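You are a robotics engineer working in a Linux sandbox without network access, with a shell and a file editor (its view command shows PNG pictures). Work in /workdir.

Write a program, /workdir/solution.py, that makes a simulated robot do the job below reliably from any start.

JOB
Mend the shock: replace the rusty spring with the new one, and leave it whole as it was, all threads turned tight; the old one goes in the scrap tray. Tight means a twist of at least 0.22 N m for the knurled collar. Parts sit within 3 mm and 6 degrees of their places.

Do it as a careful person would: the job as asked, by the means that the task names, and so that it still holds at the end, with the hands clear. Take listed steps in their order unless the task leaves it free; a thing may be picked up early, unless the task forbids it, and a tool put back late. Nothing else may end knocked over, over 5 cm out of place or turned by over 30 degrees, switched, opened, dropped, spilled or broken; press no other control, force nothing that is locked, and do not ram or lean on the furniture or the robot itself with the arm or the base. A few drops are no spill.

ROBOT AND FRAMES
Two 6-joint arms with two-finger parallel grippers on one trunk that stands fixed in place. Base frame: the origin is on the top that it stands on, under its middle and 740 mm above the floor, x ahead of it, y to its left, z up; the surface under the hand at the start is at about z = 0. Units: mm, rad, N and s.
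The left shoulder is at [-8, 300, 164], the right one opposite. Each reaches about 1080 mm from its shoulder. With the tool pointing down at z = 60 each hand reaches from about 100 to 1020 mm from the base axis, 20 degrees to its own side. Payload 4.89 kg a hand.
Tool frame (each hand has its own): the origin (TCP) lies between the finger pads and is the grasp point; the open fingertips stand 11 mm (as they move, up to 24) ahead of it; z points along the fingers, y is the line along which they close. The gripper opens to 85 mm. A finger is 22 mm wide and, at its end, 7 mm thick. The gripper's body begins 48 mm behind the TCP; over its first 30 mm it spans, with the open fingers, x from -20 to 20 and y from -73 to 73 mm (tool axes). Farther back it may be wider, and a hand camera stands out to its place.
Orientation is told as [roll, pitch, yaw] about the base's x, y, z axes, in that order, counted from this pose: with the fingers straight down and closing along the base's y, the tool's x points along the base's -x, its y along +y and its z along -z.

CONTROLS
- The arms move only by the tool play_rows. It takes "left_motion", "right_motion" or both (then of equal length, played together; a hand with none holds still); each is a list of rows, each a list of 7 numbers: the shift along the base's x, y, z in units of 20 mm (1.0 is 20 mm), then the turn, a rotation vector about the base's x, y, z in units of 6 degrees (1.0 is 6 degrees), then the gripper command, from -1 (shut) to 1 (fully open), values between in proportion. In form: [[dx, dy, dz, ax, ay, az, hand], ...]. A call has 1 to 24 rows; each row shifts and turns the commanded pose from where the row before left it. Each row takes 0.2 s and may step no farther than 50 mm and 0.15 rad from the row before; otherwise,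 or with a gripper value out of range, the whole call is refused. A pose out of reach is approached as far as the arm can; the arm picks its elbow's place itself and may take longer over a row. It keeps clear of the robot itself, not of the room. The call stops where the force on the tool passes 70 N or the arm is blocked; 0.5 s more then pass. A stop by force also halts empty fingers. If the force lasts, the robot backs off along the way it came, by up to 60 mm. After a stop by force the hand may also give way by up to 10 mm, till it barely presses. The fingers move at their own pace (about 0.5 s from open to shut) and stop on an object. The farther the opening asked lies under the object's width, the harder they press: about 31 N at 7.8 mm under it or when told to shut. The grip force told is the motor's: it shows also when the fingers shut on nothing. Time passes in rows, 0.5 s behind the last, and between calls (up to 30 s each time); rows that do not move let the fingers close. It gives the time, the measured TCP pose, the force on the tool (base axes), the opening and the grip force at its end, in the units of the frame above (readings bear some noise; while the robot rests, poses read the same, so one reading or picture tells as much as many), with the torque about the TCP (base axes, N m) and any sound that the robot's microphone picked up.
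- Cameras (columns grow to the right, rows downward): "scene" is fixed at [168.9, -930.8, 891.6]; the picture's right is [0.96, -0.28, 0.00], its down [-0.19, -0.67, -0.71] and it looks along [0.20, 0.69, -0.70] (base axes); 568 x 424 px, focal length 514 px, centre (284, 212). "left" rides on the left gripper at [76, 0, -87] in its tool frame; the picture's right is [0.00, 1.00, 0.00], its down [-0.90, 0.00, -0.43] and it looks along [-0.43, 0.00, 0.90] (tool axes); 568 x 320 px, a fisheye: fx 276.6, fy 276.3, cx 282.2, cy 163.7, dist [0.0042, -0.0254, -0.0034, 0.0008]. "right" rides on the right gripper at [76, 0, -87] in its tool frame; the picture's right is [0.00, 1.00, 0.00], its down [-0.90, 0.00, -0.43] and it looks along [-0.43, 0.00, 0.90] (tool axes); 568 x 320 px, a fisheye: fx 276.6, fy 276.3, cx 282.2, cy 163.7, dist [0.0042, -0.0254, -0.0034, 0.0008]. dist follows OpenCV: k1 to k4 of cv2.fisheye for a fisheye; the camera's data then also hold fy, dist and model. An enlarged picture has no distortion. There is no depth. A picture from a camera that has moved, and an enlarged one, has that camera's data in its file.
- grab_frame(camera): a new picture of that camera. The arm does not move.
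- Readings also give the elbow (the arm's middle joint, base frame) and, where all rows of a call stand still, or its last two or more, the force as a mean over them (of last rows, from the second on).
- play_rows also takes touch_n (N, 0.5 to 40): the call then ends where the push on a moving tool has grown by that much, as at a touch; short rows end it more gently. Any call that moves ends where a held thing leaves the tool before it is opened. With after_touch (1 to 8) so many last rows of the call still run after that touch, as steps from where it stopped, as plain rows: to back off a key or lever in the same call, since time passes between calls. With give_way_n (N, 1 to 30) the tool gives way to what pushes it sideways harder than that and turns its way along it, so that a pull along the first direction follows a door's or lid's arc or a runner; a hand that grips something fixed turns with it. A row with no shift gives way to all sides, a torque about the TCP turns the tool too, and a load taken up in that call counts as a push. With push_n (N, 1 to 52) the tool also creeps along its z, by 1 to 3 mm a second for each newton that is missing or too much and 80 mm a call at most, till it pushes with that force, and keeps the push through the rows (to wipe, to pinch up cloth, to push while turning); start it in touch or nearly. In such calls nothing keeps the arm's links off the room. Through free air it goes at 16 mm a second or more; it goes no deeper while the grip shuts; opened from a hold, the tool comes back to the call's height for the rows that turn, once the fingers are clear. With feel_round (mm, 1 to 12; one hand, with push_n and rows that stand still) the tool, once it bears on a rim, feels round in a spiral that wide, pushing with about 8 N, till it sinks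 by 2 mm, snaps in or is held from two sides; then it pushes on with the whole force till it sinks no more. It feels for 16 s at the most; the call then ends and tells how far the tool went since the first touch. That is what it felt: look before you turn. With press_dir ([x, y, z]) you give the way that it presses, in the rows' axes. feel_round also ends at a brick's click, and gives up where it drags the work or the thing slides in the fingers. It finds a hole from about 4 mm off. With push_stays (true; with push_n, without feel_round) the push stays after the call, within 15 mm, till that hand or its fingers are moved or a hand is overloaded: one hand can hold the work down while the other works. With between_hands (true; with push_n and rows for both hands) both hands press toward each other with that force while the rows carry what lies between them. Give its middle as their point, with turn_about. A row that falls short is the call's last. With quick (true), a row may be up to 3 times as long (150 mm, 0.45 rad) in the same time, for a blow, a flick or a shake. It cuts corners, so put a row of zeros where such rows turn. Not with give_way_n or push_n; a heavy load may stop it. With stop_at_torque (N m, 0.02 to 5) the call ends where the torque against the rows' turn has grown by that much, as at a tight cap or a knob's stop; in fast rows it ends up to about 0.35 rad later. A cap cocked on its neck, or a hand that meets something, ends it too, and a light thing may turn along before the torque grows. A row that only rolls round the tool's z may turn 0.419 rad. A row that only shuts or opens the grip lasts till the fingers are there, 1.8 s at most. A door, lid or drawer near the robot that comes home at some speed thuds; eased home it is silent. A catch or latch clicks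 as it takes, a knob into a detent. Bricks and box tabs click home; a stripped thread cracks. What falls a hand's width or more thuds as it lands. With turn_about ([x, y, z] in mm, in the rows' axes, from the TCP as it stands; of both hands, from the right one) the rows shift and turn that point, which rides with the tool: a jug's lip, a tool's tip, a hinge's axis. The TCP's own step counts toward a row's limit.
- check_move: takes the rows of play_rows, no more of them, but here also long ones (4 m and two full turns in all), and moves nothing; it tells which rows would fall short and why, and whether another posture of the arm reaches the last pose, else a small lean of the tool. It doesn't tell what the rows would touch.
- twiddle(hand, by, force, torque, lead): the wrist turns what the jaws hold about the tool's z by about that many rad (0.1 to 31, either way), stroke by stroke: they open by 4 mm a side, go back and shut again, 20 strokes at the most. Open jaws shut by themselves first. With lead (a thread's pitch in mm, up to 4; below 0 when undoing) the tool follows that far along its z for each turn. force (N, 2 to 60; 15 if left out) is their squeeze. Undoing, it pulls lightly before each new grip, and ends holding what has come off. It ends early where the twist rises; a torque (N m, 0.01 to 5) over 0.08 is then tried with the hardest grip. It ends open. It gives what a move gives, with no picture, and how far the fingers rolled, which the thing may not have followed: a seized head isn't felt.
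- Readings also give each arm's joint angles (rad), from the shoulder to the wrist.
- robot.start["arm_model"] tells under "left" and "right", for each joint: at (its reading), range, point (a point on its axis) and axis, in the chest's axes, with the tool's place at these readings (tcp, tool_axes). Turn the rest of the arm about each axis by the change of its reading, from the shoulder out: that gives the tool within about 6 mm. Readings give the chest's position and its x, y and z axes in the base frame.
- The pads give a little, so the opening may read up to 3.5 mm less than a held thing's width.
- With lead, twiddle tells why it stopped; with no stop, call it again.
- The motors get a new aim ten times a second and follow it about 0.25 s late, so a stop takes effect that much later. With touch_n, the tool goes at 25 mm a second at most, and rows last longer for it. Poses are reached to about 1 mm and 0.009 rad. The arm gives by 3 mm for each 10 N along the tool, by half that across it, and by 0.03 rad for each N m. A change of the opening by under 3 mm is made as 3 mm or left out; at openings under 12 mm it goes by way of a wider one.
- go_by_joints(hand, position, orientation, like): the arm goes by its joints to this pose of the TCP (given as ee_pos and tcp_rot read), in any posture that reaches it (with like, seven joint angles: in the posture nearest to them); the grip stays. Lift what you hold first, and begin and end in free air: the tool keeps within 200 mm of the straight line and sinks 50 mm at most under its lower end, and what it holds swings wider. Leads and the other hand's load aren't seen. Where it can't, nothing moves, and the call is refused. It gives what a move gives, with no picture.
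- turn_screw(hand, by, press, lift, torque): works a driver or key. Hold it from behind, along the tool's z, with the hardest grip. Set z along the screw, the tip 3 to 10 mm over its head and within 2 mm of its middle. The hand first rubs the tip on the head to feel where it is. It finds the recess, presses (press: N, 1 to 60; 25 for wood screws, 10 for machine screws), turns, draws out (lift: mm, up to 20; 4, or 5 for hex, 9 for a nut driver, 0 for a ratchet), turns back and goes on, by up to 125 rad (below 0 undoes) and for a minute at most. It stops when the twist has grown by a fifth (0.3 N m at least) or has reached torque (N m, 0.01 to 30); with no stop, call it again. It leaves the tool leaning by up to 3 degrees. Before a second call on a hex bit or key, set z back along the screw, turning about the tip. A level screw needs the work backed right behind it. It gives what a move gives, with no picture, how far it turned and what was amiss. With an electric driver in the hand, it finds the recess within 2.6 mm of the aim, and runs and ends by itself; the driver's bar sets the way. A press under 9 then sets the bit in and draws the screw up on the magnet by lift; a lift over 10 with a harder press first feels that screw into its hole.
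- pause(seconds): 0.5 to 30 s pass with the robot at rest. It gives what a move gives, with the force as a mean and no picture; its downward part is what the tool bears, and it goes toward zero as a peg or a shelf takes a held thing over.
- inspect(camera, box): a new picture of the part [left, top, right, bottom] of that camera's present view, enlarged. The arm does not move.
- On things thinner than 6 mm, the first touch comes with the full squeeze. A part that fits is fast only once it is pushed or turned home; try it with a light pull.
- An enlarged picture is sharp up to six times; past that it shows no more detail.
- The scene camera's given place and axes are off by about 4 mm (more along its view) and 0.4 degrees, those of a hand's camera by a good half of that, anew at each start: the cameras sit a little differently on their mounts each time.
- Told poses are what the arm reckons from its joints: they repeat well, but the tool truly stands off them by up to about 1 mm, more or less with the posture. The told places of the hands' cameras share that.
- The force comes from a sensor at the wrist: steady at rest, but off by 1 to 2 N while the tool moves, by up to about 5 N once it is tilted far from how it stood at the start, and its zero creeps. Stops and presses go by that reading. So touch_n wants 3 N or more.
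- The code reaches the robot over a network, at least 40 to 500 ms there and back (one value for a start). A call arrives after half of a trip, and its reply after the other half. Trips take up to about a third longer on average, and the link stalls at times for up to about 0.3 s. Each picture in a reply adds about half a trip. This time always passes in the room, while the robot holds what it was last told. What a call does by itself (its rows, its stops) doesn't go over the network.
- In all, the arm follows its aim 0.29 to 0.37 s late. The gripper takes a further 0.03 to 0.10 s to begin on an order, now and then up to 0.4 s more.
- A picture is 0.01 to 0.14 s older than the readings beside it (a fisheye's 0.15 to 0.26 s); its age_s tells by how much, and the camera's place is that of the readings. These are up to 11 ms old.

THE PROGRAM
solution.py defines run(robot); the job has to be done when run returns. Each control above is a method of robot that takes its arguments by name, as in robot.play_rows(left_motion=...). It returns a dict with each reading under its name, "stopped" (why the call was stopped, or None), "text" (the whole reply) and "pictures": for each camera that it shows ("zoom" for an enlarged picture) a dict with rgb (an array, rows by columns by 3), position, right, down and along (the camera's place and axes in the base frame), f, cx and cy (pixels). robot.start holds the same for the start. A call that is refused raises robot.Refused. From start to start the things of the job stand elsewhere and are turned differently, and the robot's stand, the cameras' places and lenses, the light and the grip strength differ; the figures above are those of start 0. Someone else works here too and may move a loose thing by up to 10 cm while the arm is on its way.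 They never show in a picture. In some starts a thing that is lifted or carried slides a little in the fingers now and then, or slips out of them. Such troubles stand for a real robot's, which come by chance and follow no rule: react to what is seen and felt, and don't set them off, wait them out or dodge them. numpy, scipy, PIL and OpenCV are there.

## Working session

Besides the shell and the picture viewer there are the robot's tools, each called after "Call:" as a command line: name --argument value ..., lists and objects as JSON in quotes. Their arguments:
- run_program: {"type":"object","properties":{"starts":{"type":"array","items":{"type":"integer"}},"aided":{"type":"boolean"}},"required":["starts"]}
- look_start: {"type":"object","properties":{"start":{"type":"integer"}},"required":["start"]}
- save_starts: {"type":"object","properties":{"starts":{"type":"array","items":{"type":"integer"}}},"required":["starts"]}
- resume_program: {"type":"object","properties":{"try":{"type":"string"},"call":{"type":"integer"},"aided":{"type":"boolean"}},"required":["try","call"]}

Start 0 reads:
t: 0.0
left_ee_pos: [473.9, 31.5, 394.9]
left_tcp_rot: [0.0, 0.0, 0.0]
left_wrist_force: [0.0, 0.0, 0.0]
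left_wrist_torque: [0.0, 0.0, 0.0]
left_grip_width: 85.3
left_finger_force: 0.2
left_joint angles: [0.515, 0.148, 0.0, 1.288, 1.436, 1.571, 0.515]
left_elbow: [111.0, 383.1, 584.0]
right_ee_pos: [547.9, -498.0, 375.6]
right_tcp_rot: [0.0, -0.002, 0.0]
right_wrist_force: [0.0, 0.0, 0.0]
right_wrist_torque: [0.0, 0.0, 0.0]
right_grip_width: 85.3
right_finger_force: 0.1
right_joint angles: [-0.433, -0.037, 0.0, 1.534, 1.499, 1.571, -0.433]
right_elbow: [49.1, -407.1, 589.1]
chest position: [0.0, -0.1, 163.8]
chest axes: [[1.0, -0.0002, 0.0], [0.0002, 1.0, 0.0], [0.0, 0.0, 1.0]]
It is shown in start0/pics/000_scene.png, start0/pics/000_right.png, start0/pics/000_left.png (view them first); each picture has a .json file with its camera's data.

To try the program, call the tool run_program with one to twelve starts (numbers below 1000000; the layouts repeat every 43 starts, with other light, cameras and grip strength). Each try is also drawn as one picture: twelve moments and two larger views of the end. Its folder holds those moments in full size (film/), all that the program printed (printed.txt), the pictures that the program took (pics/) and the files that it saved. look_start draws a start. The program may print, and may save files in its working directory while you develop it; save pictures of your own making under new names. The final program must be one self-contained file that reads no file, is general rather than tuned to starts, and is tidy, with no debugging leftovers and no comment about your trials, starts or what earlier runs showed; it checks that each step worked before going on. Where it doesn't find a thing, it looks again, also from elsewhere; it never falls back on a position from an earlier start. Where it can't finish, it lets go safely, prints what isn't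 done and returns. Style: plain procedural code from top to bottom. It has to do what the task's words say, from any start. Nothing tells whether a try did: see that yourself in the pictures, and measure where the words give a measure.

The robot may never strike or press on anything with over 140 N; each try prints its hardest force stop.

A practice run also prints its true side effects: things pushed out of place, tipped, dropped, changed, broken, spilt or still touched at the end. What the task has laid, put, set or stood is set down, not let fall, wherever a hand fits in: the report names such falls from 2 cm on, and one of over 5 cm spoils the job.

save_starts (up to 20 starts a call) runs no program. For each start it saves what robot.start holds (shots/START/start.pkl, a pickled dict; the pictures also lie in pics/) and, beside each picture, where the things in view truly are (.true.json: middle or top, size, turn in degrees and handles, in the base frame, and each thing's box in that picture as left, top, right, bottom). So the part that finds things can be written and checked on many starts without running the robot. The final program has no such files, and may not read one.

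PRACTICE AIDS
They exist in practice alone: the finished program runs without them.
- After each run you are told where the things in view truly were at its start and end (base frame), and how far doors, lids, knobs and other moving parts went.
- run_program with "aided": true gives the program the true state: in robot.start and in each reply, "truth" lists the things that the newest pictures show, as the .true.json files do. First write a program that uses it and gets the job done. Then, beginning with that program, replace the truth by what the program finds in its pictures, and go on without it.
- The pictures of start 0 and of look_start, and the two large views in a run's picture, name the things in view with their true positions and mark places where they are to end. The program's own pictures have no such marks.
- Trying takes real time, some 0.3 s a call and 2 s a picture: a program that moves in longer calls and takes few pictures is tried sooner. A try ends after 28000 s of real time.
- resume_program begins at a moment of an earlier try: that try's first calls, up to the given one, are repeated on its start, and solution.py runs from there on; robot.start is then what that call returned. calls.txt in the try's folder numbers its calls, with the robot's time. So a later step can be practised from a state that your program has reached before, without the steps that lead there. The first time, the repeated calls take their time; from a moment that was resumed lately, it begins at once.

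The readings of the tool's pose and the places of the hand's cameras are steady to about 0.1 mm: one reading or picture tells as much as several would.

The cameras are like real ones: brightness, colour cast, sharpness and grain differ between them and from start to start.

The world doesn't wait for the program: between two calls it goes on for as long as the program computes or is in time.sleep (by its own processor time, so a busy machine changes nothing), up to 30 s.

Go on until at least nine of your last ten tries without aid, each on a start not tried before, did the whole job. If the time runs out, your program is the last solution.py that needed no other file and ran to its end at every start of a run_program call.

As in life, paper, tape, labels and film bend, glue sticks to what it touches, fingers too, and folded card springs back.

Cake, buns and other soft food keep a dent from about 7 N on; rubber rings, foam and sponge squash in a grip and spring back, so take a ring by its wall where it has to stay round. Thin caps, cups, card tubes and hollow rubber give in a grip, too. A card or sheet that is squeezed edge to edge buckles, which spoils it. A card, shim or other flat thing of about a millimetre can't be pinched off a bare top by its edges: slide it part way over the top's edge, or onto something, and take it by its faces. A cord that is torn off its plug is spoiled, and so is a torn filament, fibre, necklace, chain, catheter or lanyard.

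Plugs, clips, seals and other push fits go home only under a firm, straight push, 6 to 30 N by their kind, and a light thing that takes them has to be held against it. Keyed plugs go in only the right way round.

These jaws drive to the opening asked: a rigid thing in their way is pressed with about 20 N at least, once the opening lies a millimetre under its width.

```bash
cd /workdir; ls -laR . | head -50; cat start0/pics/*.json; nproc; free -g; python3 -c "import cv2,scipy,numpy;print(cv2.__version__,scipy.__version__,numpy.__version__)"; pip list 2>/dev/null
```

```text
.:
total 16
drwxr-xr-x  4 agent agent 4096 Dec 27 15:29 .
drwxr-xr-x 22 root  root  4096 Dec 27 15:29 ..
drwxr-xr-x  2 agent agent 4096 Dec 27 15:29 pics
drwxr-xr-x  3 agent agent 4096 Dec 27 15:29 start0

./pics:
total 8
drwxr-xr-x 2 agent agent 4096 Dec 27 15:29 .
drwxr-xr-x 4 agent agent 4096 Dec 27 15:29 ..

./start0:
total 12
drwxr-xr-x 3 agent agent 4096 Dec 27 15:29 .
drwxr-xr-x 4 agent agent 4096 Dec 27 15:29 ..
drwxr-xr-x 2 agent agent 4096 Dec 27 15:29 pics

./start0/pics:
total 888
drwxr-xr-x 2 agent agent   4096 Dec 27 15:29 .
drwxr-xr-x 3 agent agent   4096 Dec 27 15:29 ..
-rw-r--r-- 1 agent agent    268 Jan  1  1970 000_left.json
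-rw-r--r-- 1 agent agent 245339 Jan  1  1970 000_left.png
-rw-r--r-- 1 agent agent    270 Jan  1  1970 000_right.json
-rw-r--r-- 1 agent agent 245011 Jan  1  1970 000_right.png
-rw-r--r-- 1 agent agent    196 Jan  1  1970 000_scene.json
-rw-r--r-- 1 agent agent 394631 Jan  1  1970 000_scene.png
{"position": [397.5, 31.1, 481.5], "right": [0.0004, 1.0, 0.0003], "down": [0.9021, -0.0005, 0.4315], "along": [0.4315, 0.0001, -0.9021], "f": 276.6, "cx": 282.2, "cy": 163.7, "fy": 276.3, "dist": [0.0042, -0.0254, -0.0034, 0.0008], "model": "fisheye", "age_s": 0.208}{"position": [471.7, -498.0, 460.9], "right": [0.0002, 1.0, 0.0003], "down": [0.9018, -0.0004, 0.4323], "along": [0.4323, 0.0002, -0.9018], "f": 276.6, "cx": 282.2, "cy": 163.7, "fy": 276.3, "dist": [0.0042, -0.0254, -0.0034, 0.0008], "model": "fisheye", "age_s": 0.201}{"position": [168.9, -930.8, 891.6], "right": [0.9608, -0.2773, 0.0], "down": [-0.1943, -0.6733, -0.7134], "along": [0.1978, 0.6854, -0.7008], "f": 514.0, "cx": 284.0, "cy": 212.0, "age_s": 0.105}2
               total        used        free      shared  buff/cache   available
Mem:               3           0           3           0           0           3
Swap:              0           0           0
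4.12.0 1.16.1 2.3.5
```

View /workdir/start0/pics/000_scene.png

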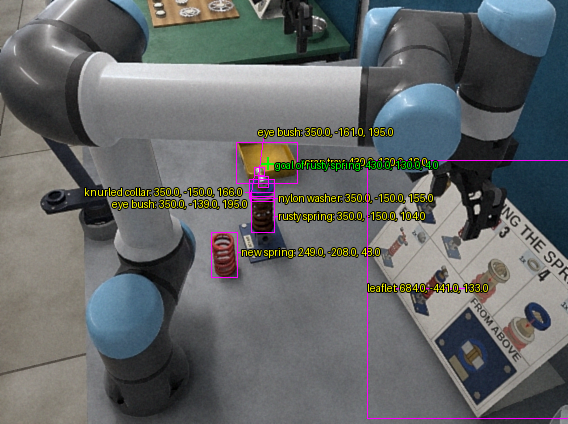

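View /workdir/start0/pics/000_right.png

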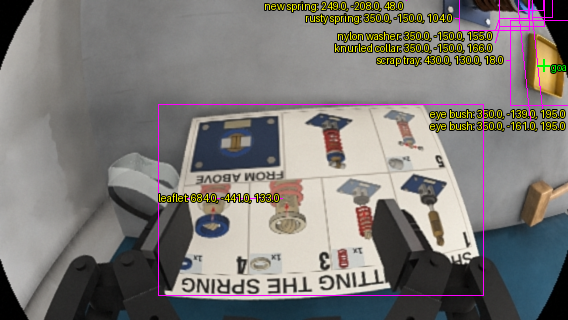

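View /workdir/start0/pics/000_left.png

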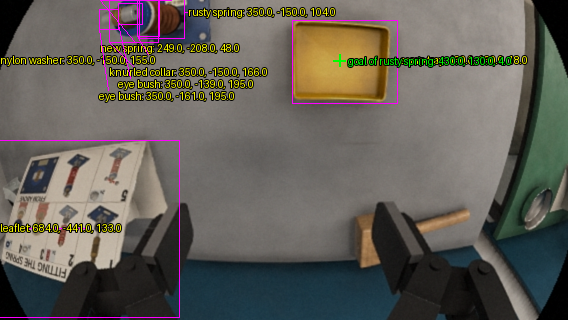

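Call:
save_starts --starts '[0,1,2,3,4,5,6,7,8,9,10,11,12,13,14,15,16,17,18,19]'

```text
shots/0: start.pkl, pics/000_scene.true.json, pics/000_right.true.json, pics/000_left.true.json
shots/1: start.pkl, pics/000_scene.true.json, pics/000_right.true.json, pics/000_left.true.json
shots/2: start.pkl, pics/000_scene.true.json, pics/000_right.true.json, pics/000_left.true.json
shots/3: start.pkl, pics/000_scene.true.json, pics/000_right.true.json, pics/000_left.true.json
shots/4: start.pkl, pics/000_scene.true.json, pics/000_right.true.json, pics/000_left.true.json
shots/5: start.pkl, pics/000_scene.true.json, pics/000_right.true.json, pics/000_left.true.json
shots/6: start.pkl, pics/000_scene.true.json, pics/000_right.true.json, pics/000_left.true.json
shots/7: start.pkl, pics/000_scene.true.json, pics/000_right.true.json, pics/000_left.true.json
shots/8: start.pkl, pics/000_scene.true.json, pics/000_right.true.json, pics/000_left.true.json
shots/9: start.pkl, pics/000_scene.true.json, pics/000_right.true.json, pics/000_left.true.json
shots/10: start.pkl, pics/000_scene.true.json, pics/000_right.true.json, pics/000_left.true.json
shots/11: start.pkl, pics/000_scene.true.json, pics/000_right.true.json, pics/000_left.true.json
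shots/12: start.pkl, pics/000_scene.true.json, pics/000_right.true.json, pics/000_left.true.json
shots/13: start.pkl, pics/000_scene.true.json, pics/000_right.true.json, pics/000_left.true.json
shots/14: start.pkl, pics/000_scene.true.json, pics/000_right.true.json, pics/000_left.true.json
shots/15: start.pkl, pics/000_scene.true.json, pics/000_right.true.json, pics/000_left.true.json
shots/16: start.pkl, pics/000_scene.true.json, pics/000_right.true.json, pics/000_left.true.json
shots/17: start.pkl, pics/000_scene.true.json, pics/000_right.true.json, pics/000_left.true.json
shots/18: start.pkl, pics/000_scene.true.json, pics/000_right.true.json, pics/000_left.true.json
shots/19: start.pkl, pics/000_scene.true.json, pics/000_right.true.json, pics/000_left.true.json
```

Call:
look_start --start 1

```text
t: 0.0
left_ee_pos: [464.6, 97.2, 399.4]
left_tcp_rot: [0.0, 0.0, 0.0]
left_wrist_force: [0.0, 0.0, 0.0]
left_wrist_torque: [0.0, 0.0, 0.0]
left_grip_width: 85.2
left_finger_force: 0.1
left_joint angles: [0.412, 0.028, 0.0, 1.41, 1.436, 1.571, 0.412]
left_elbow: [68.1, 409.0, 588.8]
right_ee_pos: [441.5, -346.2, 456.7]
right_tcp_rot: [0.0, 0.0, 0.0]
right_wrist_force: [0.0, 0.0, 0.0]
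right_wrist_torque: [0.0, 0.0, 0.0]
right_grip_width: 85.2
right_finger_force: 0.1
right_joint angles: [-0.162, -0.255, 0.0, 1.506, 1.25, 1.571, -0.161]
right_elbow: [-44.9, -396.1, 575.0]
chest position: [-0.1, 0.0, 164.1]
chest axes: [[1.0, 0.0, 0.0], [0.0, 1.0, 0.0], [0.0, 0.0, 1.0]]
pictures: runs/002_start1/pics/000_scene.png, runs/002_start1/pics/000_right.png, runs/002_start1/pics/000_left.png
```

```bash
cd /workdir; ls shots/0/pics; cat shots/0/pics/000_scene.true.json; echo; python3 -c "
import pickle
d=pickle.load(open('shots/0/start.pkl','rb'))
for k,v in d.items():
    if k=='pictures':
        for c,p in v.items(): print(c,{a:(b if a!='rgb' else b.shape) for a,b in p.items()})
    else: print(k,repr(v))
"
```

```text
000_left.json
000_left.png
000_left.true.json
000_right.json
000_right.png
000_right.true.json
000_scene.json
000_scene.png
000_scene.true.json
{"time_s": 0.0, "things": [{"name": "new spring", "centre": [249.0, -208.0, 48.0], "size": [52.0, 52.0, 97.0], "yaw": 82.0, "tilt": 0, "foot_top_z": [-1.0, 96.0], "box": [211, 232, 237, 277]}, {"name": "nylon washer", "centre": [350.0, -150.0, 155.0], "size": [50.0, 48.0, 9.0], "yaw": -90.0, "tilt": 0, "foot_top_z": [151.0, 160.0], "box": [250, 192, 274, 201]}, {"name": "knurled collar", "centre": [350.0, -150.0, 166.0], "size": [51.0, 48.0, 12.0], "yaw": -90.0, "tilt": 0, "foot_top_z": [160.0, 172.0], "box": [249, 179, 274, 198]}, {"name": "eye bush", "centre": [350.0, -139.0, 195.0], "size": [19.0, 19.0, 21.0], "yaw": 90.0, "tilt": 90, "foot_top_z": [186.0, 205.0], "box": [254, 167, 264, 175]}, {"name": "eye bush", "centre": [350.0, -161.0, 195.0], "size": [19.0, 19.0, 21.0], "yaw": 90.0, "tilt": 90, "foot_top_z": [186.0, 205.0], "box": [258, 176, 268, 187]}, {"name": "rusty spring", "centre": [350.0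, -150.0, 104.0], "size": [52.0, 52.0, 97.0], "yaw": -90.0, "tilt": 0, "foot_top_z": [55.0, 152.0], "box": [251, 196, 274, 232]}, {"name": "shock scrap", "top": [430.0, 130.0, 4.0], "size": [154.0, 124.0], "yaw": -90.0}, {"name": "leaflet", "centre": [684.0, -441.0, 133.0], "size": [420.0, 193.0, 265.0], "yaw": -86.0, "tilt": 0, "foot_top_z": [0.0, 265.0], "box": [367, 160, 568, 418]}, {"name": "scrap tray", "centre": [430.0, 130.0, 18.0], "size": [160.0, 130.0, 35.0], "yaw": -90.0, "tilt": 0, "foot_top_z": [0.0, 35.0], "box": [236, 142, 297, 183]}]}
stopped None
text 't: 0.0\nleft_ee_pos: [473.9, 31.5, 394.9]\nleft_tcp_rot: [0.0, 0.0, 0.0]\nleft_wrist_force: [0.0, 0.0, 0.0]\nleft_wrist_torque: [0.0, 0.0, 0.0]\nleft_grip_width: 85.3\nleft_finger_force: 0.2\nleft_joint angles: [0.515, 0.148, 0.0, 1.288, 1.436, 1.571, 0.515]\nleft_elbow: [111.0, 383.1, 584.0]\nright_ee_pos: [547.9, -498.0, 375.6]\nright_tcp_rot: [0.0, -0.002, 0.0]\nright_wrist_force: [0.0, 0.0, 0.0]\nright_wrist_torque: [0.0, 0.0, 0.0]\nright_grip_width: 85.3\nright_finger_force: 0.1\nright_joint angles: [-0.433, -0.037, 0.0, 1.534, 1.499, 1.571, -0.433]\nright_elbow: [49.1, -407.1, 589.1]\nchest position: [0.0, -0.1, 163.8]\nchest axes: [[1.0, -0.0002, 0.0], [0.0002, 1.0, 0.0], [0.0, 0.0, 1.0]]'
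t 0.0
left_ee_pos [473.9, 31.5, 394.9]
left_tcp_rot [0.0, 0.0, 0.0]
left_wrist_force [0.0, 0.0, 0.0]
left_wrist_torque [0.0, 0.0, 0.0]
left_grip_width 85.3
left_finger_force 0.2
left_joint angles [0.515, 0.148, 0.0, 1.288, 1.436, 1.571, 0.515]
left_elbow [111.0, 383.1, 584.0]
right_ee_pos [547.9, -498.0, 375.6]
right_tcp_rot [0.0, -0.002, 0.0]
right_wrist_force [0.0, 0.0, 0.0]
right_wrist_torque [0.0, 0.0, 0.0]
right_grip_width 85.3
right_finger_force 0.1
right_joint angles [-0.433, -0.037, 0.0, 1.534, 1.499, 1.571, -0.433]
right_elbow [49.1, -407.1, 589.1]
chest position [0.0, -0.1, 163.8]
chest axes [[1.0, -0.0002, 0.0], [0.0002, 1.0, 0.0], [0.0, 0.0, 1.0]]
scene {'position': array([ 168.9, -930.8,  891.6]), 'right': array([ 0.9608, -0.2773,  0.    ]), 'down': array([-0.1943, -0.6733, -0.7134]), 'along': array([ 0.1978,  0.6854, -0.7008]), 'f': 514.0, 'cx': 284.0, 'cy': 212.0, 'age_s': 0.105, 'rgb': (424, 568, 3)}
right {'position': array([ 471.7, -498. ,  460.9]), 'right': array([2.e-04, 1.e+00, 3.e-04]), 'down': array([ 9.018e-01, -4.000e-04,  4.323e-01]), 'along': array([ 4.323e-01,  2.000e-04, -9.018e-01]), 'f': 276.6, 'cx': 282.2, 'cy': 163.7, 'fy': 276.3, 'dist': array([ 0.0042, -0.0254, -0.0034,  0.0008]), 'model': 'fisheye', 'age_s': 0.201, 'rgb': (320, 568, 3)}
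left {'position': array([397.5,  31.1, 481.5]), 'right': array([4.e-04, 1.e+00, 3.e-04]), 'down': array([ 9.021e-01, -5.000e-04,  4.315e-01]), 'along': array([ 4.315e-01,  1.000e-04, -9.021e-01]), 'f': 276.6, 'cx': 282.2, 'cy': 163.7, 'fy': 276.3, 'dist': array([ 0.0042, -0.0254, -0.0034,  0.0008]), 'model': 'fisheye', 'age_s': 0.208, 'rgb': (320, 568, 3)}
arm_model {'left': {'at': [0.5154, 0.1487, 0.0, 1.28753, 1.43676, 1.57097, 0.5147], 'range': [[-2.96706, 2.96706], [-1.65806, 1.95477], [0.0, 0.0], [0.03491, 2.86234], [-1.15192, 4.76475], [-2.96706, 2.96706], [-3.05433, 3.05433]], 'point': [[60.0, 420.0, 0.0], [-8.0, 299.9, 0.0], [-8.0, 299.9, 0.0], [111.4, 382.9, 420.3], [449.4, 191.4, 472.9], [386.8, 80.9, 472.9], [473.8, 31.6, 372.9]], 'axis': [[0.0, 0.0, -1.0], [0.4928, 0.8701, 0.0], [0.0, 0.0, 0.0], [0.4928, 0.8701, 0.0], [-0.4928, -0.8701, 0.0], [0.8701, -0.4928, 0.0004], [-0.0004, 0.0, 1.0]], 'slides': [False, False, False, False, False, False, False], 'tcp': [473.9, 31.6, 230.9], 'tool_axes': [[-1.0, 0.0006, -0.0004], [0.0006, 1.0, 0.0], [0.0004, 0.0, -1.0]]}, 'right': {'at': [-0.43302, -0.03683, 0.0, 1.53432, 1.49871, 1.57027, -0.43267], 'range': [[-2.96706, 2.96706], [-1.65806, 1.95477], [0.0, 0.0], [0.03491, 2.86234], [-1.15192, 4.76475], [-2.96706, 2.96706], [-3.05433, 3.05433]], 'point': [[60.0, -420.0, 0.0], [117.9, -294.7, 0.0], [117.9, -294.7, 0.0], [48.8, -407.1, 424.7], [403.6, -571.1, 453.4], [456.9, -455.8, 453.4], [547.8, -497.8, 353.5]], 'axis': [[0.0, 0.0, 1.0], [0.4196, 0.9077, 0.0], [0.0, 0.0, 0.0], [0.4196, 0.9077, 0.0], [-0.4196, -0.9077, 0.0], [-0.9077, 0.4196, -0.0012], [0.0013, 0.0, -1.0]], 'slides': [False, False, False, False, False, False, False], 'tcp': [548.0, -497.8, 211.5], 'tool_axes': [[-1.0, 0.0003, -0.0013], [0.0003, 1.0, 0.0],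 [0.0013, 0.0, -1.0]]}}
```

Call:
save_starts --starts '[20,21,22,23,24,25,26,27,28,29,30,31,32,33,34,35,36,37,38,39]'

```text
shots/20: start.pkl, pics/000_scene.true.json, pics/000_right.true.json, pics/000_left.true.json
shots/21: start.pkl, pics/000_scene.true.json, pics/000_right.true.json, pics/000_left.true.json
shots/22: start.pkl, pics/000_scene.true.json, pics/000_right.true.json, pics/000_left.true.json
shots/23: start.pkl, pics/000_scene.true.json, pics/000_right.true.json, pics/000_left.true.json
shots/24: start.pkl, pics/000_scene.true.json, pics/000_right.true.json, pics/000_left.true.json
shots/25: start.pkl, pics/000_scene.true.json, pics/000_right.true.json, pics/000_left.true.json
shots/26: start.pkl, pics/000_scene.true.json, pics/000_right.true.json, pics/000_left.true.json
shots/27: start.pkl, pics/000_scene.true.json, pics/000_right.true.json, pics/000_left.true.json
shots/28: start.pkl, pics/000_scene.true.json, pics/000_right.true.json, pics/000_left.true.json
shots/29: start.pkl, pics/000_scene.true.json, pics/000_right.true.json, pics/000_left.true.json
shots/30: start.pkl, pics/000_scene.true.json, pics/000_right.true.json, pics/000_left.true.json
shots/31: start.pkl, pics/000_scene.true.json, pics/000_right.true.json, pics/000_left.true.json
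shots/32: start.pkl, pics/000_scene.true.json, pics/000_right.true.json, pics/000_left.true.json
shots/33: start.pkl, pics/000_scene.true.json, pics/000_right.true.json, pics/000_left.true.json
shots/34: start.pkl, pics/000_scene.true.json, pics/000_right.true.json, pics/000_left.true.json
shots/35: start.pkl, pics/000_scene.true.json, pics/000_right.true.json, pics/000_left.true.json
shots/36: start.pkl, pics/000_scene.true.json, pics/000_right.true.json, pics/000_left.true.json
shots/37: start.pkl, pics/000_scene.true.json, pics/000_right.true.json, pics/000_left.true.json
shots/38: start.pkl, pics/000_scene.true.json, pics/000_right.true.json, pics/000_left.true.json
shots/39: start.pkl, pics/000_scene.true.json, pics/000_right.true.json, pics/000_left.true.json
```

```bash
cd /workdir; cat > tab.py <<'E'
import json,pickle,glob
for s in range(40):
    th={}
    for c in ('scene','right','left'):
        for t in json.load(open(f'shots/{s}/pics/000_{c}.true.json'))['things']:
            k=t['name']
            if k=='eye bush': k+=str(t['centre'])
            th[k]=t
    d=pickle.load(open(f'shots/{s}/start.pkl','rb'))
    print(s,'L',d['left_ee_pos'],'R',d['right_ee_pos'],'cam',d['scene']['position'], d['chest position'])
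    print('    ','; '.join(f"{t['name']} {[int(x) for x in t.get('centre',t.get('top'))]} {[int(x) for x in t['size']]} y{int(t['yaw'])}" for k,t in sorted(th.items()) if k!='shock scrap'))
E
python3 tab.py
python3 -c "
from PIL import Image
for b in range(0,40,12):
    im=Image.new('RGB',(568*4,424*3))
    for i in range(12):
        if b+i<40: im.paste(Image.open(f'shots/{b+i}/pics/000_scene.png'),(568*(i%4),424*(i//4)))
    im.save(f'pics/sheet{b}.png')
"
```

```text
Traceback (most recent call last):
  File "/workdir/tab.py", line 10, in <module>
    print(s,'L',d['left_ee_pos'],'R',d['right_ee_pos'],'cam',d['scene']['position'], d['chest position'])
                                                             ~^^^^^^^^^
KeyError: 'scene'
```

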